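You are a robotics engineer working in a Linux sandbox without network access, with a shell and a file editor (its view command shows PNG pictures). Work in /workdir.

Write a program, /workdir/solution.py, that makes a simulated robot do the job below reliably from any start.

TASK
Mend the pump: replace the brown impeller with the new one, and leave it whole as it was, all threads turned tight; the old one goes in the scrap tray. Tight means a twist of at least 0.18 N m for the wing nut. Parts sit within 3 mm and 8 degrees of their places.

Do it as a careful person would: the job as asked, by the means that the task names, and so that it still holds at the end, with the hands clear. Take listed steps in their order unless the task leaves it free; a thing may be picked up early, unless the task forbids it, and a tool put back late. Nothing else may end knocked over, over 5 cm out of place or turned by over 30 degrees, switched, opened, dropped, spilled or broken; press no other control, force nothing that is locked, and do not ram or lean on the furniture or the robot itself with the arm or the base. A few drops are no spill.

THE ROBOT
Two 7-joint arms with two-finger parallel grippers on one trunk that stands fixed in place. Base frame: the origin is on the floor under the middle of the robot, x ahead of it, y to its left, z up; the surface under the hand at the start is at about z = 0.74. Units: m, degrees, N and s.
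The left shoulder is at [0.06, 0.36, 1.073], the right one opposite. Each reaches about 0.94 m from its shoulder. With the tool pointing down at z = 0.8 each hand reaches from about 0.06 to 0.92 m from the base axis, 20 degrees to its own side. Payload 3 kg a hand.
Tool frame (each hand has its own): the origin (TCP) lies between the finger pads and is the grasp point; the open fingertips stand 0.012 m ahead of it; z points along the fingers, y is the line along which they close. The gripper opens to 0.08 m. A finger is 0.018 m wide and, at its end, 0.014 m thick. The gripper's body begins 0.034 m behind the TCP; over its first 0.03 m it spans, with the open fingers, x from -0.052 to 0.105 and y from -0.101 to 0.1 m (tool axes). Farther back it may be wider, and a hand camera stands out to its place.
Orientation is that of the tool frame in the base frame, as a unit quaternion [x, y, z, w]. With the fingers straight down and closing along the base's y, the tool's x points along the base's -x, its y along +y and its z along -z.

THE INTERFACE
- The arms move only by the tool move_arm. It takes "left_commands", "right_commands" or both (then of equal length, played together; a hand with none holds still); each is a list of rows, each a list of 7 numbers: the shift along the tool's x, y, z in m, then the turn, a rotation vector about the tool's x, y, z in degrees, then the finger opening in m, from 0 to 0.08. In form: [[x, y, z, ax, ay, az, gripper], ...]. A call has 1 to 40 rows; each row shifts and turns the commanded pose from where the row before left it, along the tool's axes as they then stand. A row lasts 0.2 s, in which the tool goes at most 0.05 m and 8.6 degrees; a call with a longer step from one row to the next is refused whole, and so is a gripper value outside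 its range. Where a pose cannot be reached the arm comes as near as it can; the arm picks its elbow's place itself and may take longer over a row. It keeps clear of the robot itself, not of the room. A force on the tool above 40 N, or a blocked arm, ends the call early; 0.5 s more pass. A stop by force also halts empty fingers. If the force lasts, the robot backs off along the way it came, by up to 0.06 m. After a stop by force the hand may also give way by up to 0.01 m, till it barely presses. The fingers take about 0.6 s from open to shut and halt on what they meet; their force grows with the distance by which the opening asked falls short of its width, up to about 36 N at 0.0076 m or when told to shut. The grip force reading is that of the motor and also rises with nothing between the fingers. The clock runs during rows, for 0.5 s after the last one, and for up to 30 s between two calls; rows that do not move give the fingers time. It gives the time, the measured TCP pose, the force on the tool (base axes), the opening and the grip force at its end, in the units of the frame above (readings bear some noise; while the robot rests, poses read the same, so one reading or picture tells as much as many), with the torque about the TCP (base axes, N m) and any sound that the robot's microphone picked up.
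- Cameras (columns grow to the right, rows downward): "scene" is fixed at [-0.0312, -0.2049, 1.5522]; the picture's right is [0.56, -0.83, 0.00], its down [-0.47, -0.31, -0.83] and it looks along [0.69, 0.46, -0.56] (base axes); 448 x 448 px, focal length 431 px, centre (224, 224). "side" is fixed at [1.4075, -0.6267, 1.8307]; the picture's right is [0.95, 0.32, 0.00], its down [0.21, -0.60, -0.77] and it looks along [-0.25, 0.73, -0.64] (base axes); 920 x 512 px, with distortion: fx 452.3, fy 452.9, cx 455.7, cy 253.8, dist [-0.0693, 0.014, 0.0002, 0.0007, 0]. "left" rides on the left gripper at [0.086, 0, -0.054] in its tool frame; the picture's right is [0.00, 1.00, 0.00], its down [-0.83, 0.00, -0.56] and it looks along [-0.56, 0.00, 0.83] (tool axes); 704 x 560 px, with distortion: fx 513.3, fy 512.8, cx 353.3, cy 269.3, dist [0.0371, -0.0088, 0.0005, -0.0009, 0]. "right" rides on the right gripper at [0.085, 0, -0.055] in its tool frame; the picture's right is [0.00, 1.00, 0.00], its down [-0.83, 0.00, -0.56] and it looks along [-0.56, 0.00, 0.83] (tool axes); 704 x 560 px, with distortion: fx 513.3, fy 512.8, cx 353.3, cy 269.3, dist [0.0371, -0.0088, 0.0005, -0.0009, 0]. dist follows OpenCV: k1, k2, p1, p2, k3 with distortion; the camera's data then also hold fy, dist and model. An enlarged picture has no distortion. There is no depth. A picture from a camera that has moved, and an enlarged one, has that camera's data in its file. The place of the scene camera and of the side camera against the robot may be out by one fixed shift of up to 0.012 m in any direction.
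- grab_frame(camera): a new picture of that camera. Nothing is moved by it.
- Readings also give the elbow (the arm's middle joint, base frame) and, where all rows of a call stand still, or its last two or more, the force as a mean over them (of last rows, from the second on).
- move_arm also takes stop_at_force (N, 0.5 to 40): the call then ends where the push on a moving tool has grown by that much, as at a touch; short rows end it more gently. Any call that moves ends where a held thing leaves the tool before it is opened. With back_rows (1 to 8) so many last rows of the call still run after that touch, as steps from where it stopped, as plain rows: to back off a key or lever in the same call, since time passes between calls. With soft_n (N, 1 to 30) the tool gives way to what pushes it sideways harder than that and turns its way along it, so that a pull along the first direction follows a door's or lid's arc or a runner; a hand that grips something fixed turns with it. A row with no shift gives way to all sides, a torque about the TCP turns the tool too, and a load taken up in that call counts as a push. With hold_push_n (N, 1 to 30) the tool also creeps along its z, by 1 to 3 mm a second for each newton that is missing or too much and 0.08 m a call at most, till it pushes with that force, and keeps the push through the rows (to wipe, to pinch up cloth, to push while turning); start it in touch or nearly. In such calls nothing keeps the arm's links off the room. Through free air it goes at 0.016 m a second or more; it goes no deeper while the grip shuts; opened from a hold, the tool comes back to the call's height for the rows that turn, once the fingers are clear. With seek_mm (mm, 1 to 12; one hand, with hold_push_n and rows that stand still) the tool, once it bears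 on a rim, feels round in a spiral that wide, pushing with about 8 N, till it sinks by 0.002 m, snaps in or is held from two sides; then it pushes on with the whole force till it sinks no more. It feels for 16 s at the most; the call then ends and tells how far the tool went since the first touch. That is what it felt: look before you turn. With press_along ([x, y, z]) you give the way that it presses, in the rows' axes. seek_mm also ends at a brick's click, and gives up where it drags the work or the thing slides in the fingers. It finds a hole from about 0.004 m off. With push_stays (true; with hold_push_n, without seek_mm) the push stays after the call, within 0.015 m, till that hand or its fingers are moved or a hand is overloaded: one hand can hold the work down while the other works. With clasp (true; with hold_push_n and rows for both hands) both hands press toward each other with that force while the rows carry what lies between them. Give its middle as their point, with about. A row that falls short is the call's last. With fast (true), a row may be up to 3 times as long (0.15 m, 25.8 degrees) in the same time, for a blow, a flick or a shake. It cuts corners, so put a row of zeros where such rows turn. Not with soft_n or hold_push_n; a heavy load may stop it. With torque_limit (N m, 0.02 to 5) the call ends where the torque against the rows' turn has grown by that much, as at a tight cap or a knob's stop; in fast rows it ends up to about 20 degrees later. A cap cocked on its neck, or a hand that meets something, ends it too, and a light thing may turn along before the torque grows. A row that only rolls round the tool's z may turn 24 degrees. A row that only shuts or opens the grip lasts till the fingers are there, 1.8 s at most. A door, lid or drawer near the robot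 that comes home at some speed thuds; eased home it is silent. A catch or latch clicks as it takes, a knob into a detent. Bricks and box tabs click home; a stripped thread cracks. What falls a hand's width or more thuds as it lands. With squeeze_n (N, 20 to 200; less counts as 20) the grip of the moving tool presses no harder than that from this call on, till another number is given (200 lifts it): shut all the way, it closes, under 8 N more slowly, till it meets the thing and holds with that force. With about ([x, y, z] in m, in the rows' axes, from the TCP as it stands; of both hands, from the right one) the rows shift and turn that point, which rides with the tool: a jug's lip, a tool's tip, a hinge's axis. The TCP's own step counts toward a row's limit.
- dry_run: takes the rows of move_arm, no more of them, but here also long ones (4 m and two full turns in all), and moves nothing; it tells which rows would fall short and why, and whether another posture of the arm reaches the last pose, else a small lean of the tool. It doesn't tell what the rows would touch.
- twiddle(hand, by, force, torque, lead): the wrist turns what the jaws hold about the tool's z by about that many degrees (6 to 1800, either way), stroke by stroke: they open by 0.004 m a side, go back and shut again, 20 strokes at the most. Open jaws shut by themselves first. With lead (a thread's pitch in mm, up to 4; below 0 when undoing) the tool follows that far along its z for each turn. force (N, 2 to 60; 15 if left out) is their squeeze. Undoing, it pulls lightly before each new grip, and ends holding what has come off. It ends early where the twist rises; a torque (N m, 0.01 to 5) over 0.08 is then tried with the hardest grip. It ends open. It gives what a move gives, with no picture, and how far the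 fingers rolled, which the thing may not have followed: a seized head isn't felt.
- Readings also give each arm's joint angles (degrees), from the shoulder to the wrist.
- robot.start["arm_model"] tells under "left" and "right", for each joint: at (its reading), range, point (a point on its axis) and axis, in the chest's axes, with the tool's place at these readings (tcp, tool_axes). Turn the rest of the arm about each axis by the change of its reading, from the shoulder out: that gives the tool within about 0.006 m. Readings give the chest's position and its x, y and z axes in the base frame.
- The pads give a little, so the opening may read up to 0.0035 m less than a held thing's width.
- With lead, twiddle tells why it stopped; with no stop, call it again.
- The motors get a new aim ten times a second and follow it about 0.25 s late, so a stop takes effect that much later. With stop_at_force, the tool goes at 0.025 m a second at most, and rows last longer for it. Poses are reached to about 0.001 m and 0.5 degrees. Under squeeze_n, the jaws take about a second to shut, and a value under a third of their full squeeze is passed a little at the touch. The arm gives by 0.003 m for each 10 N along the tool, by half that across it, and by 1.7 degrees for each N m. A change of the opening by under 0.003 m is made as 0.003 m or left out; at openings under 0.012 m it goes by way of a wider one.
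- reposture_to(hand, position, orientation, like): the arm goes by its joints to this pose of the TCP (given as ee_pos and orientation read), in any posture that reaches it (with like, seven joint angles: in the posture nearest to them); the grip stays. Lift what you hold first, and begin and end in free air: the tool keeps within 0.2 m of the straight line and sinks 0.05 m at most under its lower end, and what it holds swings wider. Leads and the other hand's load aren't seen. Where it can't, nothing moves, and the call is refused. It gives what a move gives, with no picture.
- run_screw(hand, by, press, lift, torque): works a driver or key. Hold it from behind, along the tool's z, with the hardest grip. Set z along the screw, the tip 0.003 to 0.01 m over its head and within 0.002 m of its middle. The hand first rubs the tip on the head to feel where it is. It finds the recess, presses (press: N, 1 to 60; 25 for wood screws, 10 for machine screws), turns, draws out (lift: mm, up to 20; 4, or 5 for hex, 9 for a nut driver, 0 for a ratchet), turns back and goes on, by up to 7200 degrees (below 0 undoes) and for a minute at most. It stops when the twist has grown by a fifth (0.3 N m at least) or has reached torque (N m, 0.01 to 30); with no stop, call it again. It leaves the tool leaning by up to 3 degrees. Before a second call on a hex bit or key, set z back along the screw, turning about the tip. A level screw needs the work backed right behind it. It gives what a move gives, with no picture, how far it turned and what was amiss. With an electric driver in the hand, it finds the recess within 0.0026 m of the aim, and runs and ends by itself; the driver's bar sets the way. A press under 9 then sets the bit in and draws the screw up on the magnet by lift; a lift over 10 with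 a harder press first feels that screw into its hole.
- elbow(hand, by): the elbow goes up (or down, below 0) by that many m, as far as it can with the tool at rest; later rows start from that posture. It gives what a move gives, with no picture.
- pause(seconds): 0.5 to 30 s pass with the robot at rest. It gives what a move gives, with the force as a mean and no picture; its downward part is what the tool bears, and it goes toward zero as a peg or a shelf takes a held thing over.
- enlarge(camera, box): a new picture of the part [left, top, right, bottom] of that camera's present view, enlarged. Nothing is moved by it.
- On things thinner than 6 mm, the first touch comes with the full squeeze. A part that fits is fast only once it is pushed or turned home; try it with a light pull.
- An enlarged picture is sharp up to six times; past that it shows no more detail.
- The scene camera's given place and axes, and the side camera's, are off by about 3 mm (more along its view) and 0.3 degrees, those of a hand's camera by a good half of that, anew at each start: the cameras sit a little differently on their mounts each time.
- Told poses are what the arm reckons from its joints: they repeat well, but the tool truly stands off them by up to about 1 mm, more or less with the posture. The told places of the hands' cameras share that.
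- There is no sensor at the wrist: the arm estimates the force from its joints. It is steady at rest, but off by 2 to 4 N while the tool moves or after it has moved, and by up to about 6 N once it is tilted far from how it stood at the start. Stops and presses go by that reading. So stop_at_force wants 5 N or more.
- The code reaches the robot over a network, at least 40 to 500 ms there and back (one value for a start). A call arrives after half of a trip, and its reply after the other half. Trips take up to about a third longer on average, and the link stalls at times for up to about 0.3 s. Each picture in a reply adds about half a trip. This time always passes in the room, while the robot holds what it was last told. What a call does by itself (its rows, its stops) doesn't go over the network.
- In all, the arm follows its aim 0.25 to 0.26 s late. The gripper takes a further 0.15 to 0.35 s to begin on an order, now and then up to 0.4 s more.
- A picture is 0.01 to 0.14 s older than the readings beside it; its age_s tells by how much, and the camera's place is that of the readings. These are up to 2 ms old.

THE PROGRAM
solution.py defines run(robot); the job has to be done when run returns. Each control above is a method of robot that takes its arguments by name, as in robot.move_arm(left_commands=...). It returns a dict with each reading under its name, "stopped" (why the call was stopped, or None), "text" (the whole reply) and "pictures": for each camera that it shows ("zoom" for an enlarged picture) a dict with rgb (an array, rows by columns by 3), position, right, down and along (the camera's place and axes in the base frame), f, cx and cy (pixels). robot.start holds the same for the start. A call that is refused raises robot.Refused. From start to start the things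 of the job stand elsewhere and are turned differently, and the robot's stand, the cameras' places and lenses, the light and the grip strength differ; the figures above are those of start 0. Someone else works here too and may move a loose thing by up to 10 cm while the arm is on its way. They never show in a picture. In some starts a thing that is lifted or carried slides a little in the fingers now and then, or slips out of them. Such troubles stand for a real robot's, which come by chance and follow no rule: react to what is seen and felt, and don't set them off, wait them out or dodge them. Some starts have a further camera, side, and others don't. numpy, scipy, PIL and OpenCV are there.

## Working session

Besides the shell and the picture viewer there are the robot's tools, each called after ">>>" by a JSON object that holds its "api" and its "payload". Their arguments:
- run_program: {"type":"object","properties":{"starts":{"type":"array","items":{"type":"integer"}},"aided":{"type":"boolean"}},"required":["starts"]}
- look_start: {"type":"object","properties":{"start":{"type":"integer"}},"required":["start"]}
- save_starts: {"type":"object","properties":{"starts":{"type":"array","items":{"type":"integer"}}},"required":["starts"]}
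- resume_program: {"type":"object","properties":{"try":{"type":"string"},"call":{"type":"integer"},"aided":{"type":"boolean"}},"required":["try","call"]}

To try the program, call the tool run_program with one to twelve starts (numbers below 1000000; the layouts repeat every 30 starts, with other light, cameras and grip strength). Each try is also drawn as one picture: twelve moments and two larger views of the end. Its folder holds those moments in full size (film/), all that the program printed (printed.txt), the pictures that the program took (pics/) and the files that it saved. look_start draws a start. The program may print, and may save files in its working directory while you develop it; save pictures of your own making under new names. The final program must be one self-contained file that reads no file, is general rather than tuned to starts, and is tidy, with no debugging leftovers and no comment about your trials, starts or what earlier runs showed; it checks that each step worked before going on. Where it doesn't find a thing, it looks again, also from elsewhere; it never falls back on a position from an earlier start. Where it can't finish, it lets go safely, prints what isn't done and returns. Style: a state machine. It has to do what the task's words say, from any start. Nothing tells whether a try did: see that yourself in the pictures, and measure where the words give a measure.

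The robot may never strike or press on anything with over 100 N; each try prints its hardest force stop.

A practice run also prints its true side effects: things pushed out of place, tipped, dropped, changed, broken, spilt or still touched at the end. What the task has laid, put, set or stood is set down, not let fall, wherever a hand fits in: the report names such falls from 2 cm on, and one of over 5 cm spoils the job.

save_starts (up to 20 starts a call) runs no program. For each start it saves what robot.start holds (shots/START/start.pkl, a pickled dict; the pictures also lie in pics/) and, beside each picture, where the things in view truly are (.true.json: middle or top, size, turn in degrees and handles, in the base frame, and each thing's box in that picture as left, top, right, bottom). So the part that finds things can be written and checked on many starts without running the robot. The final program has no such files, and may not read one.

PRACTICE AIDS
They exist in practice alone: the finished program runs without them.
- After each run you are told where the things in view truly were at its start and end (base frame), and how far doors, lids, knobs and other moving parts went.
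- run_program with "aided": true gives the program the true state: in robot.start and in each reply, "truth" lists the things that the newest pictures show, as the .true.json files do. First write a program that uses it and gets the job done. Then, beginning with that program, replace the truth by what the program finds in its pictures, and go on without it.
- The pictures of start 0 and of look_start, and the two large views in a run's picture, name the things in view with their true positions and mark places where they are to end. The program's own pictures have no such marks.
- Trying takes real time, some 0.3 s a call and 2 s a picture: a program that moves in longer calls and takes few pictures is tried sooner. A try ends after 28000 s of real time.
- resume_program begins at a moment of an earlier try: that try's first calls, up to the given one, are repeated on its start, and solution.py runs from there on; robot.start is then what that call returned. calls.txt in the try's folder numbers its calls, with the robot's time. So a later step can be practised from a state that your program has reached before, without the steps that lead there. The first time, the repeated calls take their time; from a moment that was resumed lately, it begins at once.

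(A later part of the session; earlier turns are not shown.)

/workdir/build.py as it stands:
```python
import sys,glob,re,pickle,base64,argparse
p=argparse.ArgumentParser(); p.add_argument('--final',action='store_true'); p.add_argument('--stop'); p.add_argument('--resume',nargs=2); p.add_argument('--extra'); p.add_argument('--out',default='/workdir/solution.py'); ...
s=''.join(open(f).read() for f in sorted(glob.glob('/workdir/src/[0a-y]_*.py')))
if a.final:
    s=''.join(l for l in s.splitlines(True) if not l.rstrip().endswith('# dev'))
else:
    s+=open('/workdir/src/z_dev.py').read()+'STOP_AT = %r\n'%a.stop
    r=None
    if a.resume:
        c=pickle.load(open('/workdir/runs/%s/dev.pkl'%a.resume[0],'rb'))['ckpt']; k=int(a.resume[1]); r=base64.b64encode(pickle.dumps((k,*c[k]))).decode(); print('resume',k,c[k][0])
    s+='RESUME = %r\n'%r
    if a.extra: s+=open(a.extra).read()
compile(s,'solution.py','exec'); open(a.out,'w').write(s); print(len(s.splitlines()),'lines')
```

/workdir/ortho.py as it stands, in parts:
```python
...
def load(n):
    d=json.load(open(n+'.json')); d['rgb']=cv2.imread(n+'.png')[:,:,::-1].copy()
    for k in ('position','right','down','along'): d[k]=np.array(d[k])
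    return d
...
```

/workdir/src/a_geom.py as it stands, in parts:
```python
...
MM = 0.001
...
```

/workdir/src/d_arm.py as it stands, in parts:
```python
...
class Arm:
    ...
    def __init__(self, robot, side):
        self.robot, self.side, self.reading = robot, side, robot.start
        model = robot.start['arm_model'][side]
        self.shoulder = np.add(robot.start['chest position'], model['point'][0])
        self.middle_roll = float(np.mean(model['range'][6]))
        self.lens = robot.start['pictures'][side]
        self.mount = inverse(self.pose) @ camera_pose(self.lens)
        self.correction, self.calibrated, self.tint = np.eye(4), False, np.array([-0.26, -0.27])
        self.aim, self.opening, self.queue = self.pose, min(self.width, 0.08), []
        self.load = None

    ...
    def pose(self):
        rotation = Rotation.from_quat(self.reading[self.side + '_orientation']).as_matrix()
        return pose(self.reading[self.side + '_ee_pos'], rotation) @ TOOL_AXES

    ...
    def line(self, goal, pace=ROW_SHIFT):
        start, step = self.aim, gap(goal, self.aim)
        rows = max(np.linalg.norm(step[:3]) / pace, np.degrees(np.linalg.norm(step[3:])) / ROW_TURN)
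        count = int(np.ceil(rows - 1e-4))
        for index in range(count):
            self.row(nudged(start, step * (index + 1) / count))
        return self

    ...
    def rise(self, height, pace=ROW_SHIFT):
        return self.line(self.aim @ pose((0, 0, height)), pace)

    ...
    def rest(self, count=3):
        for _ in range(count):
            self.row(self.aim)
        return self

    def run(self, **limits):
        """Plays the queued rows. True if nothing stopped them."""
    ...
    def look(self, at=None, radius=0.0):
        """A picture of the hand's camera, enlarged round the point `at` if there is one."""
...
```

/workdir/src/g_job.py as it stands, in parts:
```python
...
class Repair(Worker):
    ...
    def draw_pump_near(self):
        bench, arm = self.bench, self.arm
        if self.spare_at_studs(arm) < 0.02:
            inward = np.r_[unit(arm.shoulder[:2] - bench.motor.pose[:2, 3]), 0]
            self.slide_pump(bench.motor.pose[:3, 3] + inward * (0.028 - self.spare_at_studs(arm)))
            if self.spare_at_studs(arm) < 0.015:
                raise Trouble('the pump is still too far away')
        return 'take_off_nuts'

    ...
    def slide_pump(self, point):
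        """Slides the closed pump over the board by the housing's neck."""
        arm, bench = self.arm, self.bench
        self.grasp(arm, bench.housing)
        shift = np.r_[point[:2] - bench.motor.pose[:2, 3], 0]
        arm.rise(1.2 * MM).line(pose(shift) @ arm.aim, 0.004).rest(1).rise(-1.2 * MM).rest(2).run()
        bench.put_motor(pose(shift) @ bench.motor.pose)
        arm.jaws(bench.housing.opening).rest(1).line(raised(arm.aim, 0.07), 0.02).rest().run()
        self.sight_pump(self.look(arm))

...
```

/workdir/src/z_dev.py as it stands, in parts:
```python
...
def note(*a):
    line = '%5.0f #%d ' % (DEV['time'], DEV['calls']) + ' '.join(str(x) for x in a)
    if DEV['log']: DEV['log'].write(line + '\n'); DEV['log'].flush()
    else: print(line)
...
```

```bash
cd /workdir/runs && for s in 0 2 4 13 15; do echo "--- $s"; cat 013_start$s/log.txt | cut -c1-200 | head -50; done
```

```text
--- 0
    0 #0 ===== survey
    6 #3 spot motor (561.4 158.7 748.0) y-121.2 t0.5 s0.68 o0.86 n460 v1
    6 #3 spot scrap tray (607.0 -135.1 750.1) y89.9 t0.0 s0.61 o0.30 n32 v1
    6 #3 spot new impeller (569.0 5.8 749.8) y69.6 t0.6 s0.79 o0.87 n152 v1
   10 #5 spot motor (562.0 160.3 746.9) y-121.1 t0.3 s0.71 o0.84 n507 v2
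   10 #5 spot scrap tray (611.6 -135.1 745.5) y89.5 t0.4 s0.56 o0.91 n70 v2
   10 #5 spot new impeller (569.1 5.9 749.9) y70.4 t0.6 s0.74 o0.84 n134 v2
   10 #5 ===== calibrate
   20 #13 calibrate (563.1 161.1 750.0) y-121.1 t0.1 s0.75 o0.00 n1538 v6
   20 #13 mount left (0.1 4.0 0.4) y0.1 t0.3 [0.25 0.16 0.08]
   20 #13 ===== draw_pump_near
   20 #13 ===== take_off_nuts
--- 2
    0 #0 ===== survey
    6 #3 spot motor (796.5 128.1 751.0) y-87.8 t0.1 s0.70 o0.62 n452 v1
    6 #3 spot scrap tray (778.3 -148.3 747.9) y-1.0 t0.3 s0.64 o0.46 n51 v1
    6 #3 spot new impeller (631.9 9.5 749.8) y-2.6 t0.1 s0.72 o0.83 n140 v1
   10 #5 spot motor (796.3 128.4 751.7) y-87.3 t0.3 s0.70 o0.62 n439 v2
   10 #5 spot scrap tray (782.0 -144.8 744.6) y-0.5 t0.3 s0.58 o0.88 n70 v2
   10 #5 spot new impeller (632.7 9.8 750.0) y-2.1 t0.6 s0.81 o0.82 n146 v2
   10 #5 ===== calibrate
   22 #13 calibrate (797.5 128.5 750.0) y-87.5 t0.0 s0.72 o0.00 n1450 v6
   22 #13 mount left (1.1 0.8 -0.1) y-0.1 t0.3 [ 0.28 -0.15 -0.09]
   22 #13 ===== draw_pump_near
   26 #15 pump (797.7 128.7 750.1) y-87.5 t0.2 s0.74 o0.00 n416 v7
   32 #19 settle [-0.4 -0.4 -0.2] [ 0.2  0.1 -0.1]
   36 #21 grasp housing 0.0296 [ 1.4 -3.7  3. ]
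   44 #24 pump (754.1 142.5 749.7) y-87.5 t0.1 s0.14 o0.00 n81 v8
   44 #24 spot motor (782.6 134.6 750.1) y-88.8 t0.1 s0.73 o0.72 n438 v8
   44 #24 PRINT draw_pump_near: the pump was not where it had been
   44 #24 ===== draw_pump_near
   47 #26 pump (783.1 134.8 750.2) y-88.9 t0.2 s0.73 o0.00 n415 v9
   53 #30 settle [-0.8 -0.3  0.3] [ 0.2 -0.1 -0.2]
   57 #32 grasp housing 0.0293 [-0.1 -2.5 -0.4]
   64 #35 pump (754.9 142.9 750.5) y-88.9 t0.2 s0.27 o0.00 n154 v10
   64 #35 spot motor (763.1 143.0 750.1) y-89.0 t0.2 s0.70 o0.84 n417 v10
   64 #35 PRINT draw_pump_near: the pump was not where it had been
   64 #35 ===== draw_pump_near
   66 #37 pump (763.1 143.4 750.1) y-89.0 t0.2 s0.73 o0.00 n416 v11
   69 #38 settle [-0.  -0.2 -0.2] [-0.1  0.5  0.1]
   72 #40 grasp housing 0.0293 [ 0.4 -0.7  1.1]
   78 #43 pump (756.1 143.9 751.6) y-87.8 t0.2 s0.26 o0.00 n147 v12
   78 #43 spot motor (760.0 143.4 750.0) y-88.9 t0.1 s0.71 o0.81 n423 v12
   78 #43 PRINT draw_pump_near: the pump was not where it had been
   78 #43 ===== draw_pump_near
   78 #43 ===== take_off_nuts
--- 4
    0 #0 ===== survey
    6 #3 spot motor (525.2 312.0 748.8) y-69.2 t0.2 s0.66 o0.86 n458 v1
    6 #3 spot scrap tray (561.0 -35.1 749.8) y2.2 t0.3 s0.63 o0.74 n68 v1
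    6 #3 spot new impeller (433.6 63.0 745.3) y-132.4 t21.5 s0.84 o0.88 n161 v1
   11 #5 spot motor (522.2 309.2 751.8) y-69.2 t0.4 s0.66 o0.35 n188 v2
   11 #5 spot scrap tray (564.1 -33.1 750.3) y1.5 t0.1 s0.59 o0.93 n69 v2
   11 #5 spot new impeller (432.1 63.5 746.4) y-132.9 t19.9 s0.92 o0.89 n165 v2
   11 #5 ===== calibrate
   22 #13 calibrate (524.3 313.0 750.0) y-69.3 t0.1 s0.80 o0.00 n1634 v6
   22 #13 mount left (0.7 -0.6 -1.0) y0.0 t0.0 [0.01 0.04 0.01]
   22 #13 ===== draw_pump_near
   22 #13 ===== take_off_nuts
--- 13
    0 #0 ===== survey
    6 #3 spot motor (791.8 75.8 747.9) y-67.4 t0.3 s0.56 o0.64 n375 v1
    6 #3 spot scrap tray (784.3 -94.1 743.8) y-0.9 t0.4 s0.58 o0.86 n73 v1
    6 #3 spot new impeller (751.0 318.9 750.2) y72.2 t0.7 s0.62 o0.86 n115 v1
   10 #5 spot motor (784.6 76.7 753.2) y-67.7 t0.1 s0.63 o0.68 n393 v2
   10 #5 spot scrap tray (780.5 -88.6 746.3) y89.8 t0.3 s0.63 o0.88 n76 v2
   10 #5 spot new impeller (749.8 319.8 749.9) y70.4 t0.5 s0.54 o0.86 n109 v2
   10 #5 ===== calibrate
   21 #13 calibrate (789.6 76.7 750.0) y-67.6 t0.0 s0.70 o0.00 n1444 v6
   21 #13 mount left (1.3 0.6 1.2) y-0.0 t0.1 [ 0.15 -0.   -0.  ]
   21 #13 ===== draw_pump_near
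   25 #15 pump (789.8 76.4 749.8) y-67.6 t0.1 s0.72 o0.00 n344 v7
   31 #19 settle [ 0.4 -0.1 -0.4] [ 0.   0.1 -0.1]
   34 #21 grasp housing 0.0283 [-1.  -0.8  0.9]
   41 #24 pump (748.7 93.2 749.1) y-65.4 t0.1 s0.20 o0.00 n94 v8
   41 #24 spot motor (751.3 91.8 749.9) y-60.2 t0.1 s0.71 o0.62 n390 v8
   41 #24 PRINT draw_pump_near: the pump was not where it had been
   41 #24 ===== draw_pump_near
   41 #24 ===== take_off_nuts
--- 15
    0 #0 ===== survey
    6 #3 spot motor (746.2 -89.5 752.7) y-93.8 t0.3 s0.68 o0.49 n364 v1
    6 #3 spot scrap tray none v1
    6 #3 spot new impeller (886.2 -104.5 749.9) y52.4 t0.0 s0.62 o0.29 n4 v1
   10 #5 spot motor (746.4 -90.8 752.6) y-93.9 t0.2 s0.74 o0.69 n452 v2
   10 #5 spot scrap tray (741.4 -259.2 745.2) y89.6 t0.2 s0.68 o0.91 n84 v2
   10 #5 spot new impeller (538.1 -95.2 747.5) y-89.8 t20.5 s0.88 o0.87 n151 v2
   10 #5 ===== calibrate
   31 #13 short right [ 4.000e-04 -8.000e-04 -4.000e-04  2.000e-03  4.000e-04 -5.669e-01] (746.4 -90.8 925.9) y-158.6 t0.0
   32 #14 short right [-8.000e-04  0.000e+00 -3.000e-04  2.000e-03  4.000e-04 -5.669e-01] (746.4 -90.8 925.9) y-158.6 t0.0
   34 #15 short right [ 1.000e-04  2.000e-04  2.000e-04  2.000e-03  4.000e-04 -5.669e-01] (746.4 -90.8 925.9) y-158.6 t0.0
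   34 #15 PRINT calibrate: the right arm cannot get to its place
   34 #15 ===== calibrate
   46 #22 short right [-0.000e+00 -4.000e-04 -0.000e+00 -3.600e-03 -2.700e-03 -5.615e-01] (746.4 -90.8 925.9) y-158.6 t0.0
   48 #23 short right [ 3.00e-04 -5.00e-04 -1.00e-04 -6.00e-03 -1.10e-03 -5.66e-01] (746.4 -90.8 925.9) y-158.6 t0.0
   49 #24 short right [ 1.000e-04 -1.000e-04  1.000e-04  3.200e-03  4.700e-03 -5.642e-01] (746.4 -90.8 925.9) y-158.6 t0.0
   49 #24 PRINT calibrate: the right arm cannot get to its place
   49 #24 ===== calibrate
   62 #31 short right [ 2.00e-04  6.00e-04  1.00e-03  8.00e-04 -4.00e-03 -5.57e-01] (746.4 -90.8 925.9) y-158.6 t0.0
   64 #32 short right [ 6.000e-04  7.000e-04 -2.000e-04 -6.700e-03  2.900e-03 -5.597e-01] (746.4 -90.8 925.9) y-158.6 t0.0
   65 #33 short right [ 0.0012 -0.0022 -0.     -0.0016 -0.0024 -0.5687] (746.4 -90.8 925.9) y-158.6 t0.0
   65 #33 PRINT calibrate: the right arm cannot get to its place
   65 #33 ===== calibrate
   78 #40 short right [-1.000e-04 -7.000e-04 -0.000e+00  4.000e-03  8.000e-04 -5.642e-01] (746.4 -90.8 925.9) y-158.6 t0.0
   79 #41 short right [-1.000e-04 -5.000e-04  2.000e-04  4.000e-03  8.000e-04 -5.669e-01] (746.4 -90.8 925.9) y-158.6 t0.0
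   80 #42 short right [ 7.000e-04  4.000e-04  2.000e-04  4.000e-03  8.000e-04 -5.669e-01] (746.4 -90.8 925.9) y-158.6 t0.0
   80 #42 PRINT calibrate: the right arm cannot get to its place
   80 #42 ===== calibrate
   93 #49 short right [-1.000e-04  2.000e-04 -1.000e-04 -2.000e-03 -4.000e-04 -5.597e-01] (746.4 -90.8 925.9) y-158.6 t0.0
   95 #50 short right [-0.000e+00  2.000e-04 -2.000e-04 -2.000e-03 -4.000e-04 -5.642e-01] (746.4 -90.8 925.9) y-158.6 t0.0
   96 #51 short right [-0.000e+00  2.000e-04 -1.000e-04 -2.000e-03 -4.000e-04 -5.642e-01] (746.4 -90.8 925.9) y-158.6 t0.0
   96 #51 PRINT calibrate: the right arm cannot get to its place
   96 #51 ===== calibrate
  109 #58 short right [ 7.000e-04 -8.000e-04  5.000e-04 -4.400e-03  1.200e-03 -5.597e-01] (746.4 -90.8 925.9) y-158.6 t0.0
  110 #59 short right [ 6.000e-04 -3.000e-04  1.000e-04 -4.400e-03  1.200e-03 -5.642e-01] (746.4 -90.8 925.9) y-158.6 t0.0
  112 #60 short right [ 6.000e-04 -1.000e-04  3.000e-04 -4.400e-03  1.200e-03 -5.642e-01] (746.4 -90.8 925.9) y-158.6 t0.0
  112 #60 PRINT calibrate: the right arm cannot get to its place
  112 #60 PRINT Not done: from calibrate
```

```bash
cd /workdir && python3 -c "
import pickle,numpy as np
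for s in (0,15):
    d=pickle.load(open(f'shots/{s}/start.pkl','rb'))
    for side in ('left','right'):
        m=d['arm_model'][side]; print(s,side,m['range'],m['at'],m['axis'][6],m['point'][0], d[side+'_ee_pos'], d[side+'_orientation'])
"; cat runs/013_start15/calls.txt | head -20 | cut -c1-250; ls runs/013_start15
```

```text
0 left [[-164.0, 164.0], [-99.0, 99.0], [-164.0, 164.0], [6.0, 174.0], [-164.0, 164.0], [-33.0, 179.0], [-209.0, 119.0]] [0.35, -10.83, 0.65, 130.0, 0.15, 60.83, 0.92] [0.0, 0.0002, 1.0] [0.06, 0.36, 0.0] [0.5452, 0.351, 1.0768] [0.0, 1.0, 0.0, 0.0]
0 right [[-164.0, 164.0], [-99.0, 99.0], [-164.0, 164.0], [6.0, 174.0], [-164.0, 164.0], [-33.0, 179.0], [-209.0, 119.0]] [22.66, -5.03, 5.09, 119.57, 0.56, 65.45, 27.6] [-0.0005, 0.0009, -1.0] [0.06, -0.36, 0.0] [0.525, -0.1136, 1.1033] [0.001, 1.0, 0.001, 0.0]
15 left [[-164.0, 164.0], [-99.0, 99.0], [-164.0, 164.0], [6.0, 174.0], [-164.0, 164.0], [-33.0, 179.0], [-209.0, 119.0]] [11.98, 6.31, 7.19, 115.61, -0.92, 58.12, 19.6] [-0.0001, 0.0001, 1.0] [0.06, 0.36, 0.0] [0.603, 0.1734, 1.0383] [0.0, 1.0, 0.0, 0.0]
15 right [[-164.0, 164.0], [-99.0, 99.0], [-164.0, 164.0], [6.0, 174.0], [-164.0, 164.0], [-33.0, 179.0], [-209.0, 119.0]] [-0.34, -17.68, 4.28, 139.33, 1.52, 58.32, 2.97] [-0.0002, -0.0001, -1.0] [0.06, -0.36, 0.0] [0.4997, -0.3281, 1.0607] [0.0, 1.0, 0.0, 0.0]
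1 2.6 s move_arm
2 5.6 s move_arm
3 6.1 s grab_frame
4 10.3 s move_arm
5 10.8 s grab_frame
6 16.3 s move_arm
7 21.1 s move_arm
8 21.6 s grab_frame
9 24.2 s move_arm
10 24.7 s grab_frame
11 27.3 s move_arm
12 27.8 s grab_frame
13 30.8 s move_arm
14 32.2 s move_arm
15 33.6 s move_arm
16 37.7 s move_arm
17 38.2 s grab_frame
18 40.8 s move_arm
19 41.3 s grab_frame
20 43.9 s move_arm
calls.txt
dev.pkl
film
film.png
log.txt
pics
printed.txt
solution.py
```

View /workdir/runs/013_start2/film.png

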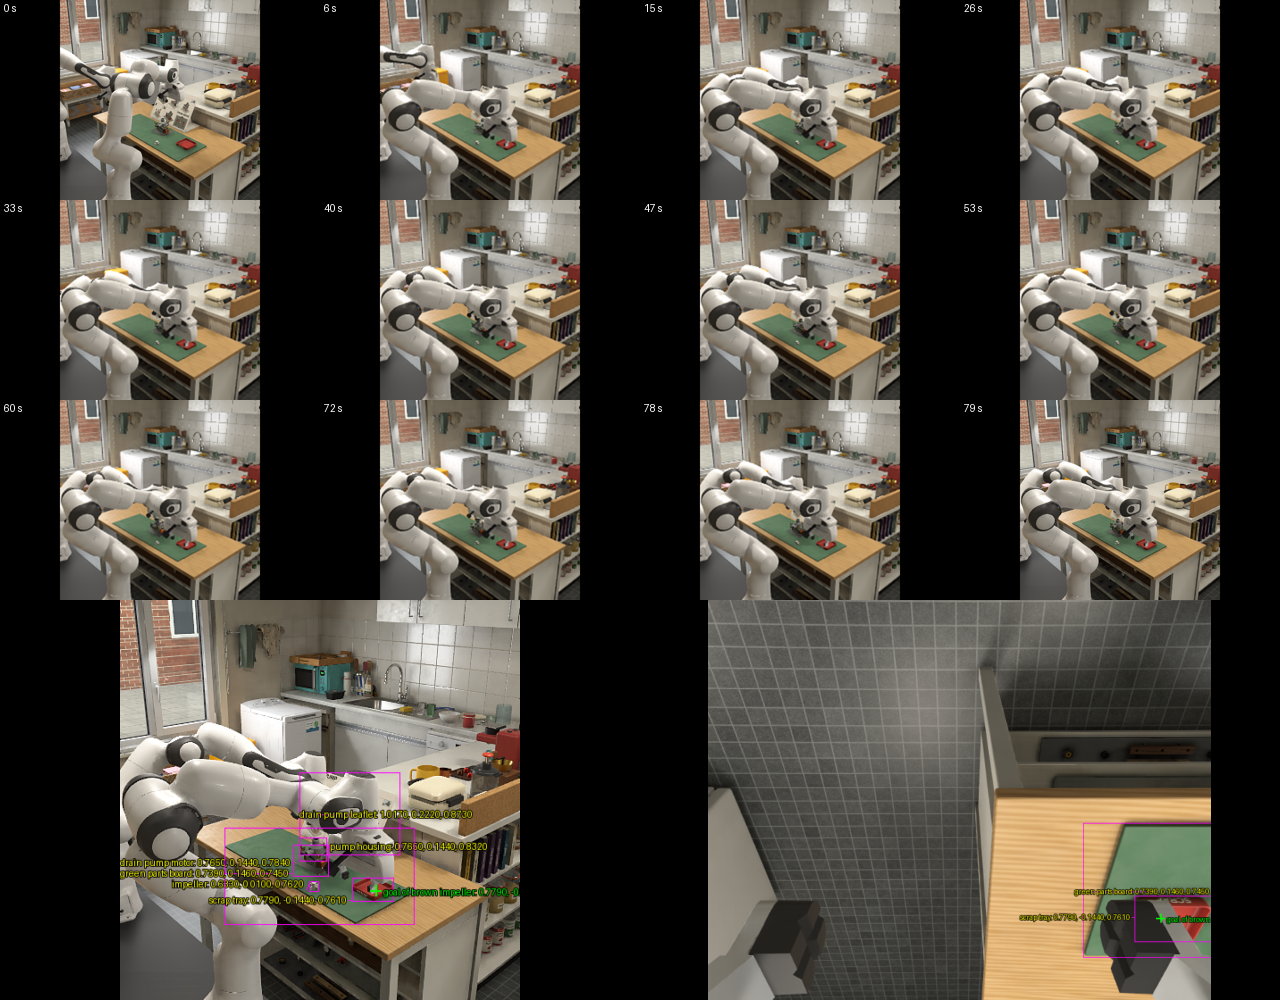

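```bash
cd /workdir && python3 - <<'E'
import re
p='src/d_arm.py'; s=open(p).read()
s=s.replace("""self.middle_roll = float(np.mean(model['range'][6]))""","""self.middle_roll = float(np.mean(model['range'][6]) * np.sign(self.pose[:3, 2] @ model['axis'][6]))""")
open(p,'w').write(s)
p='src/g_job.py'; s=open(p).read()
s=s.replace('''        """Slides the closed pump over the board by the housing's neck."""''','''        """Carries the closed pump by the housing's neck, just clear of the board."""''')
s=s.replace("""        arm.rise(1.2 * MM).line(pose(shift) @ arm.aim, 0.004).rest(1).rise(-1.2 * MM).rest(2).run()
""","""        start = arm.pose[2, 3]  # dev
        arm.rise(0.010, 0.002).rest(2).run()
        note('pump lifted', round((arm.pose[2, 3] - start) * 1000, 1), arm.force, arm.width); self.look(arm)  # dev
        arm.line(pose(shift) @ arm.aim, 0.004).rest(2).run()
        note('pump carried', round((arm.pose[2, 3] - start) * 1000, 1), arm.force, arm.width); self.look(arm)  # dev
        arm.rise(-0.010, 0.002).rest(2).run()
""")
s=s.replace('slide_pump','carry_pump')
open(p,'w').write(s)
E
python3 build.py
```

```text
1753 lines
```

>>> {"api": "run_program", "payload": {"starts": [0,2,4,13,15,7], "aided": true}}

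```text
start 0: the program ran to its end; ended at 763 s after 444 calls; force stops 1, the hardest at 50 N; side effects: pump housing is still touched; picture: runs/014_start0/film.png
truly, at the start (base frame, m): drain pump motor middle [0.566, 0.159, 0.784], turned -121.0 degrees; impeller middle [0.572, 0.008, 0.762], turned 160.0 degrees; pump housing middle [0.566, 0.159, 0.832], turned -121.0 degrees; wing nut middle [0.609, 0.133, 0.817], turned -121.0 degrees; wing nut middle [0.562, 0.215, 0.817], turned -121.0 degrees; wing nut middle [0.515, 0.137, 0.817], turned -121.0 degrees; scrap tray top [0.612, -0.132, 0.754], turned -91.0 degrees; scrap tray middle [0.612, -0.132, 0.761], turned -91.0 degrees; green parts board middle [0.575, 0.159, 0.745], turned -91.0 degrees; drain pump leaflet middle [0.878, 0.205, 0.873], turned -90.0 degrees
truly, at the end (base frame, m): drain pump motor middle [0.569, 0.161, 0.784], turned -117.0 degrees; impeller middle [0.572, 0.008, 0.762], turned 160.0 degrees; pump housing middle [0.568, 0.16, 0.833], turned -116.0 degrees; wing nut middle [0.614, 0.138, 0.817], turned -116.0 degrees; wing nut middle [0.482, -0.011, 0.76], turned -176.0 degrees; wing nut middle [0.519, 0.135, 0.819], turned 149.0 degrees; brown impeller middle [0.565, 0.163, 0.816], turned -117.0 degrees; scrap tray top [0.612, -0.132, 0.754], turned -91.0 degrees; green parts board middle [0.575, 0.159, 0.745], turned -91.0 degrees; drain pump leaflet middle [0.878, 0.205, 0.873], turned -90.0 degrees; scrap tray middle [0.612, -0.132, 0.761], turned -91.0 degrees
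take_off_nuts: wing nut 1 is not on its stud
recovering: the wing nut 1 is nowhere to be seen
take_off_nuts: the pump was not where it had been
recovering: the wing nut 1 is nowhere to be seen
take_off_nuts: wing nut 3 is not on its stud
recovering: the wing nut 1 is nowhere to be seen
take_off_housing: the housing sticks
recovering: the wing nut 1 is nowhere to be seen
take_off_housing: the housing sticks
recovering: the wing nut 3 is nowhere to be seen
take_off_housing: the housing sticks
recovering: the wing nut 3 is nowhere to be seen
take_off_housing: the housing sticks
recovering: the wing nut 3 is nowhere to be seen
take_off_housing: the housing sticks
recovering: the wing nut 3 is nowhere to be seen
take_off_housing: the housing sticks
Not done: from take_off_housing

start 2: the program ran to its end; ended at 511 s after 249 calls; force stops 1, the hardest at 43 N; side effects: pump housing is still touched; picture: runs/014_start2/film.png
truly, at the start (base frame, m): drain pump motor middle [0.803, 0.129, 0.784], turned -87.0 degrees; impeller middle [0.633, 0.01, 0.762], turned 178.0 degrees; pump housing middle [0.802, 0.129, 0.832], turned -87.0 degrees; wing nut middle [0.853, 0.132, 0.817], turned -87.0 degrees; wing nut middle [0.768, 0.173, 0.817], turned -87.0 degrees; wing nut middle [0.772, 0.082, 0.817], turned -87.0 degrees; scrap tray top [0.779, -0.144, 0.754], turned -90.0 degrees; scrap tray middle [0.779, -0.144, 0.761], turned -90.0 degrees; green parts board middle [0.739, 0.146, 0.745], turned -90.0 degrees
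truly, at the end (base frame, m): drain pump motor middle [0.754, 0.151, 0.785], turned -89.0 degrees; impeller middle [0.633, 0.01, 0.762], turned 178.0 degrees; pump housing middle [0.754, 0.152, 0.833], turned -89.0 degrees; wing nut middle [0.804, 0.152, 0.817], turned -89.0 degrees; wing nut middle [0.631, -0.05, 0.76], turned -111.0 degrees; brown impeller middle [0.75, 0.151, 0.817], turned -89.0 degrees; scrap tray top [0.779, -0.144, 0.754], turned -90.0 degrees; green parts board middle [0.739, 0.146, 0.745], turned -90.0 degrees; drain pump leaflet middle [1.017, 0.222, 0.873], turned -89.0 degrees; scrap tray middle [0.779, -0.144, 0.761], turned -90.0 degrees
take_off_nuts: wing nut 1 is not on its stud
recovering: the wing nut 1 is nowhere to be seen
take_off_nuts: the pump was not where it had been
take_off_housing: the housing sticks
take_off_housing: the housing sticks
take_off_housing: the housing sticks
take_off_housing: the housing sticks
take_off_housing: the housing sticks
take_off_housing: the housing sticks
Not done: from take_off_housing

start 4: the program ran to its end; ended at 777 s after 419 calls; force stops 4, the hardest at 67 N; side effects: pump housing is still touched; picture: runs/014_start4/film.png
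truly, at the start (base frame, m): drain pump motor middle [0.528, 0.314, 0.784], turned -69.0 degrees; impeller middle [0.429, 0.065, 0.757], turned 49.0 degrees; pump housing middle [0.528, 0.314, 0.832], turned -69.0 degrees; wing nut middle [0.575, 0.332, 0.817], turned -69.0 degrees; wing nut middle [0.481, 0.346, 0.817], turned -69.0 degrees; wing nut middle [0.514, 0.26, 0.817], turned -69.0 degrees; scrap tray top [0.563, -0.032, 0.754], turned 1.0 degrees; scrap tray middle [0.563, -0.032, 0.761], turned 1.0 degrees; green parts board middle [0.588, 0.221, 0.745], turned -88.0 degrees
truly, at the end (base frame, m): drain pump motor middle [0.521, 0.313, 0.784], turned -69.0 degrees; impeller middle [0.428, 0.065, 0.757], turned 49.0 degrees; pump housing middle [0.521, 0.313, 0.833], turned -69.0 degrees; wing nut middle [0.568, 0.331, 0.817], turned -69.0 degrees; wing nut middle [0.561, 0.13, 0.76], turned -160.0 degrees; wing nut middle [0.648, 0.45, 0.76], turned -156.0 degrees; brown impeller middle [0.517, 0.312, 0.816], turned -69.0 degrees; scrap tray top [0.563, -0.032, 0.754], turned 1.0 degrees; green parts board middle [0.588, 0.221, 0.745], turned -88.0 degrees; drain pump leaflet middle [0.87, 0.25, 0.873], turned -91.0 degrees; scrap tray middle [0.563, -0.032, 0.761], turned 1.0 degrees
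take_off_nuts: wing nut 1 is not on its stud
recovering: the wing nut 1 is nowhere to be seen
take_off_housing: the housing sticks
recovering: the wing nut 1 is nowhere to be seen
take_off_housing: the housing sticks
recovering: the wing nut 1 is nowhere to be seen
take_off_housing: the housing sticks
recovering: the wing nut 1 is nowhere to be seen
take_off_housing: the housing sticks
recovering: the wing nut 1 is nowhere to be seen
take_off_housing: the housing sticks
recovering: the wing nut 1 is nowhere to be seen
take_off_housing: the housing sticks
Not done: from take_off_housing

start 13: the program ran to its end; ended at 753 s after 400 calls; force stops 0; side effects: pump housing is still touched; picture: runs/014_start13/film.png
truly, at the start (base frame, m): drain pump motor middle [0.793, 0.078, 0.784], turned -68.0 degrees; impeller middle [0.752, 0.318, 0.762], turned -20.0 degrees; pump housing middle [0.793, 0.077, 0.832], turned -68.0 degrees; wing nut middle [0.84, 0.096, 0.817], turned -68.0 degrees; wing nut middle [0.746, 0.108, 0.817], turned -68.0 degrees; wing nut middle [0.78, 0.023, 0.817], turned -68.0 degrees; scrap tray top [0.779, -0.091, 0.754], turned -91.0 degrees; green parts board middle [0.743, 0.2, 0.745], turned -91.0 degrees; scrap tray middle [0.779, -0.091, 0.761], turned -91.0 degrees
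truly, at the end (base frame, m): drain pump motor middle [0.751, 0.095, 0.784], turned -67.0 degrees; impeller middle [0.752, 0.318, 0.762], turned -20.0 degrees; pump housing middle [0.75, 0.095, 0.833], turned -67.0 degrees; wing nut middle [0.796, 0.115, 0.817], turned -66.0 degrees; wing nut middle [0.67, 0.27, 0.76], turned -173.0 degrees; wing nut middle [0.669, 0.331, 0.76], turned -108.0 degrees; brown impeller middle [0.747, 0.093, 0.816], turned -67.0 degrees; scrap tray top [0.779, -0.091, 0.754], turned -91.0 degrees; green parts board middle [0.743, 0.2, 0.745], turned -91.0 degrees; scrap tray middle [0.779, -0.091, 0.761], turned -91.0 degrees; drain pump leaflet middle [1.018, 0.186, 0.873], turned -89.0 degrees
take_off_nuts: wing nut 1 is not on its stud
recovering: the wing nut 1 is nowhere to be seen
take_off_housing: the housing sticks
recovering: the wing nut 1 is nowhere to be seen
take_off_housing: the housing sticks
recovering: the wing nut 1 is nowhere to be seen
take_off_housing: the housing sticks
recovering: the wing nut 1 is nowhere to be seen
take_off_housing: the housing sticks
recovering: the wing nut 1 is nowhere to be seen
take_off_housing: the housing sticks
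recovering: the wing nut 1 is nowhere to be seen
take_off_housing: the housing sticks
Not done: from take_off_housing

start 15: the program ran to its end; ended at 629 s after 264 calls; force stops 0; side effects: pump housing is still touched; picture: runs/014_start15/film.png
truly, at the start (base frame, m): drain pump motor middle [0.751, -0.089, 0.784], turned -94.0 degrees; impeller middle [0.533, -0.093, 0.759], turned 0.0 degrees; pump housing middle [0.75, -0.089, 0.832], turned -94.0 degrees; wing nut middle [0.8, -0.093, 0.817], turned -94.0 degrees; wing nut middle [0.721, -0.041, 0.817], turned -94.0 degrees; wing nut middle [0.715, -0.133, 0.817], turned -94.0 degrees; scrap tray top [0.735, -0.254, 0.754], turned -90.0 degrees; green parts board middle [0.697, 0.037, 0.745], turned -90.0 degrees; scrap tray middle [0.735, -0.254, 0.761], turned -90.0 degrees; drain pump leaflet middle [0.972, 0.022, 0.873], turned -89.0 degrees
truly, at the end (base frame, m): drain pump motor middle [0.744, -0.086, 0.784], turned -94.0 degrees; impeller middle [0.532, -0.093, 0.758], turned 0.0 degrees; pump housing middle [0.743, -0.086, 0.833], turned -95.0 degrees; wing nut middle [0.794, -0.09, 0.817], turned -95.0 degrees; wing nut middle [0.598, -0.235, 0.756], turned 91.0 degrees; wing nut middle [0.63, -0.301, 0.76], turned 171.0 degrees; scrap tray top [0.735, -0.254, 0.754], turned -90.0 degrees; green parts board middle [0.697, 0.037, 0.745], turned -90.0 degrees; scrap tray middle [0.735, -0.254, 0.761], turned -90.0 degrees; drain pump leaflet middle [0.972, 0.022, 0.873], turned -89.0 degrees
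take_off_nuts: wing nut 1 is not on its stud
recovering: the wing nut 1 is nowhere to be seen
take_off_nuts: the wing nut 2 slipped out of the fingers
recovering: the wing nut 2 is nowhere to be seen
take_off_housing: the housing sticks
take_off_housing: the housing sticks
take_off_housing: the housing sticks
take_off_housing: the housing sticks
take_off_housing: the housing sticks
take_off_housing: the housing sticks
Not done: from take_off_housing

start 7: the program ran to its end; ended at 705 s after 394 calls; force stops 1, the hardest at 43 N; side effects: pump housing is still touched; picture: runs/014_start7/film.png
truly, at the start (base frame, m): drain pump motor middle [0.622, 0.191, 0.784], turned -93.0 degrees; impeller middle [0.715, -0.088, 0.762], turned 162.0 degrees; pump housing middle [0.621, 0.191, 0.832], turned -93.0 degrees; wing nut middle [0.672, 0.188, 0.817], turned -93.0 degrees; wing nut middle [0.592, 0.238, 0.817], turned -93.0 degrees; wing nut middle [0.586, 0.147, 0.817], turned -93.0 degrees; scrap tray top [0.736, -0.2, 0.754], turned -88.0 degrees; scrap tray middle [0.736, -0.2, 0.761], turned -88.0 degrees; green parts board middle [0.687, 0.089, 0.745], turned -88.0 degrees
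truly, at the end (base frame, m): drain pump motor middle [0.617, 0.187, 0.785], turned -92.0 degrees; impeller middle [0.715, -0.088, 0.762], turned 162.0 degrees; pump housing middle [0.616, 0.187, 0.833], turned -92.0 degrees; wing nut middle [0.667, 0.185, 0.817], turned -92.0 degrees; wing nut middle [0.59, 0.38, 0.76], turned -133.0 degrees; brown impeller middle [0.613, 0.187, 0.817], turned -92.0 degrees; scrap tray top [0.736, -0.2, 0.754], turned -88.0 degrees; green parts board middle [0.687, 0.089, 0.745], turned -88.0 degrees; drain pump leaflet middle [0.977, 0.074, 0.873], turned -89.0 degrees; scrap tray middle [0.736, -0.2, 0.761], turned -88.0 degrees
take_off_nuts: wing nut 1 is not on its stud
recovering: the wing nut 1 is nowhere to be seen
take_off_housing: the housing sticks
recovering: the wing nut 1 is nowhere to be seen
take_off_housing: the housing sticks
recovering: the wing nut 1 is nowhere to be seen
take_off_housing: the housing sticks
recovering: the wing nut 1 is nowhere to be seen
take_off_housing: the housing sticks
recovering: the wing nut 1 is nowhere to be seen
take_off_housing: the housing sticks
recovering: the wing nut 1 is nowhere to be seen
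take_off_housing: the housing sticks
Not done: from take_off_housing
```

```bash
cd /workdir/runs; grep -v -E "spot wing" 014_start0/log.txt | cut -c1-170 | sed -n 10,110p
```

```text
   21 #13 mount left (0.1 3.9 0.5) y0.1 t0.3 [0.26 0.16 0.07]
   21 #13 ===== draw_pump_near
   21 #13 ===== take_off_nuts
   24 #15 pump (562.8 161.2 750.1) y-121.0 t0.0 s0.84 o0.00 n332 v7
   24 #16 nut (609.1 133.4 807.2) y-120.9 t0.3 s0.89 o0.13 n135 v8
   24 #16   nut on stud (0.0 -0.0 0.1) y0.1 t0.3
   24 #16 PRINT take_off_nuts: wing nut 1 is not on its stud
   83 #54 PRINT recovering: the wing nut 1 is nowhere to be seen
   83 #54 ===== take_off_nuts
   90 #57 pump (563.2 161.0 749.9) y-121.1 t0.1 s0.81 o0.00 n405 v27
   90 #58 nut (562.3 215.1 806.8) y-121.1 t0.2 s0.93 o0.25 n155 v28
   90 #58   nut on stud (-0.0 0.0 0.0) y-0.1 t0.1
   95 #60 settle [ 0.1 -0.3 -0.5] [-0.3 -0.2 -0. ]
   99 #63 loosen -0.05 [-0.3  1.8  0.2]
  166 #72 short left [ 0.0006 -0.0004 -0.0058 -0.004  -0.004   0.0038] (562.3 215.1 891.8) y0.9 t0.0
  167 #74 pump (563.0 161.2 750.1) y-121.0 t0.1 s0.81 o0.00 n395 v29
  167 #75 nut (562.0 215.4 813.0) y31.2 t0.4 s0.92 o0.32 n144 v30
  167 #75   nut on stud (-0.2 -0.1 5.9) y152.1 t0.3
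  174 #79 settle [-0.2 -0.1  0.4] [ 0.1  0.  -0.2]
  178 #82 nut pull 2.8 [-1.4  1.1  0.6]
  179 #83 nut pull 7.1 [-2.6  1.2  1.7]
  184 #87 load wing nut 2 (1.2 -0.1 -24.3) y179.9 t0.8 s0.88 o0.00 n62 v32
  184 #87   grip moved [ 1.1   0.76 -0.01] [-0.3 -0.7  0.1]
  188 #89 set down wing nut 2 short -0.2 [-0.3  2.1  2.3] (480.0 -10.0 750.0) y3.5 t0.0
  190 #90 ===== take_off_nuts
  194 #92 pump (563.2 161.1 749.8) y-121.2 t0.1 s0.79 o0.00 n405 v33
  194 #93 nut (515.0 136.6 806.7) y-121.1 t0.2 s0.95 o0.26 n158 v34
  194 #93   nut on stud (0.1 -0.0 -0.0) y0.1 t0.1
  198 #95 settle [ 0.2  0.2 -0.1] [ 0.2 -0.1 -0.1]
  202 #98 loosen 0.07 [-1.2  5.  -0.8]
  225 #101 stop left stopped in row 4 (left hand): the force on the tool passed its limit at 50 N (the readings are from after the  [-0.4  2.2  2.1] (515.5 136.2 841.5) y
  227 #103 pump (566.2 158.6 747.9) y-119.2 t0.2 s0.35 o0.00 n177 v35
  227 #103 spot motor (566.5 158.2 750.0) y-117.2 t0.2 s0.75 o0.73 n403 v35
  227 #103 PRINT take_off_nuts: the pump was not where it had been
  286 #141 PRINT recovering: the wing nut 1 is nowhere to be seen
  286 #141 ===== take_off_nuts
  294 #144 pump (566.1 158.1 750.0) y-117.3 t0.1 s0.79 o0.00 n393 v54
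  294 #145 nut (519.6 130.5 808.8) y-30.8 t0.2 s0.94 o0.15 n146 v55
  294 #145   nut on stud (-0.0 -0.0 1.8) y86.4 t0.1
  294 #145 PRINT take_off_nuts: wing nut 3 is not on its stud
  353 #183 PRINT recovering: the wing nut 1 is nowhere to be seen
  353 #183 ===== take_off_nuts
  353 #183 ===== take_off_housing
  360 #186 pump (565.9 158.5 750.0) y-117.3 t0.1 s0.81 o0.00 n437 v74
  364 #189 settle [ 0.2 -0.2  0.1] [0.2 0.2 0.1]
  367 #191 grasp housing 0.0294 [-2.2  0.3  0.7]
  368 #192 stop left stopped in row 4 (left hand): the force on the tool changed by as much as was asked; the commanded pose now li [ 2.7  2.3 -6.5] (566.7 159.9 856.0) y
  370 #194 PRINT take_off_housing: the housing sticks
  431 #232 PRINT recovering: the wing nut 1 is nowhere to be seen
  431 #232 ===== take_off_housing
  438 #235 pump (565.8 158.2 750.2) y-117.2 t0.1 s0.79 o0.00 n421 v93
  443 #239 settle [-0.6  0.3  0.7] [ 0.1 -0.1  0.1]
  446 #241 grasp housing 0.0294 [-2.   2.   1.1]
  448 #242 stop left stopped in row 3 (left hand): the force on the tool changed by as much as was asked; the commanded pose now li [ 0.8  3.4 -3.2] (566.1 158.3 855.6) y
  449 #244 PRINT take_off_housing: the housing sticks
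  515 #286 PRINT recovering: the wing nut 3 is nowhere to be seen
  515 #286 ===== take_off_housing
  522 #289 pump (565.6 158.9 749.9) y-117.0 t0.1 s0.77 o0.00 n400 v114
  527 #293 settle [0.8 0.2 0.6] [0.1 0.1 0.2]
  531 #295 grasp housing 0.0294 [-1.7  0.1  0.5]
  532 #296 stop left stopped in row 3 (left hand): the force on the tool changed by as much as was asked; the commanded pose now li [ 1.4  0.3 -4.6] (565.2 159.5 855.7) y
  534 #298 PRINT take_off_housing: the housing sticks
  594 #336 PRINT recovering: the wing nut 3 is nowhere to be seen
  594 #336 ===== take_off_housing
  600 #339 pump (565.6 160.0 750.2) y-117.0 t0.1 s0.77 o0.00 n415 v133
  603 #341 settle [-0.  -0.1 -0. ] [ 0.2  0.2 -0.1]
  607 #343 grasp housing 0.0294 [-0.6  0.7  0.6]
  608 #344 stop left stopped in row 3 (left hand): the force on the tool changed by as much as was asked; the commanded pose now li [ 3.   2.1 -6.2] (565.9 160.3 855.7) y
  610 #346 PRINT take_off_housing: the housing sticks
  670 #384 PRINT recovering: the wing nut 3 is nowhere to be seen
  670 #384 ===== take_off_housing
  676 #387 pump (566.3 160.9 750.0) y-116.9 t0.2 s0.70 o0.00 n427 v152
  679 #389 settle [-0.2  0.2 -0.2] [-0.1  0.   0.3]
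  682 #391 grasp housing 0.0294 [-1.6 -0.3  2. ]
  684 #392 stop left stopped in row 4 (left hand): the force on the tool changed by as much as was asked; the commanded pose now li [-2.5  3.1 -5.3] (566.1 161.3 856.1) y
  686 #394 PRINT take_off_housing: the housing sticks
  745 #432 PRINT recovering: the wing nut 3 is nowhere to be seen
  745 #432 ===== take_off_housing
  752 #435 pump (565.9 161.9 749.9) y-116.7 t0.2 s0.71 o0.00 n370 v171
  757 #439 settle [ 0.4 -0.2  0.2] [0.1 0.2 0.2]
  760 #441 grasp housing 0.0294 [-2.7  0.5  0.7]
  762 #442 stop left stopped in row 3 (left hand): the force on the tool changed by as much as was asked; the commanded pose now li [-0.7  0.8 -4.9] (565.4 161.8 855.6) y
  763 #444 PRINT take_off_housing: the housing sticks
  763 #444 PRINT Not done: from take_off_housing
```

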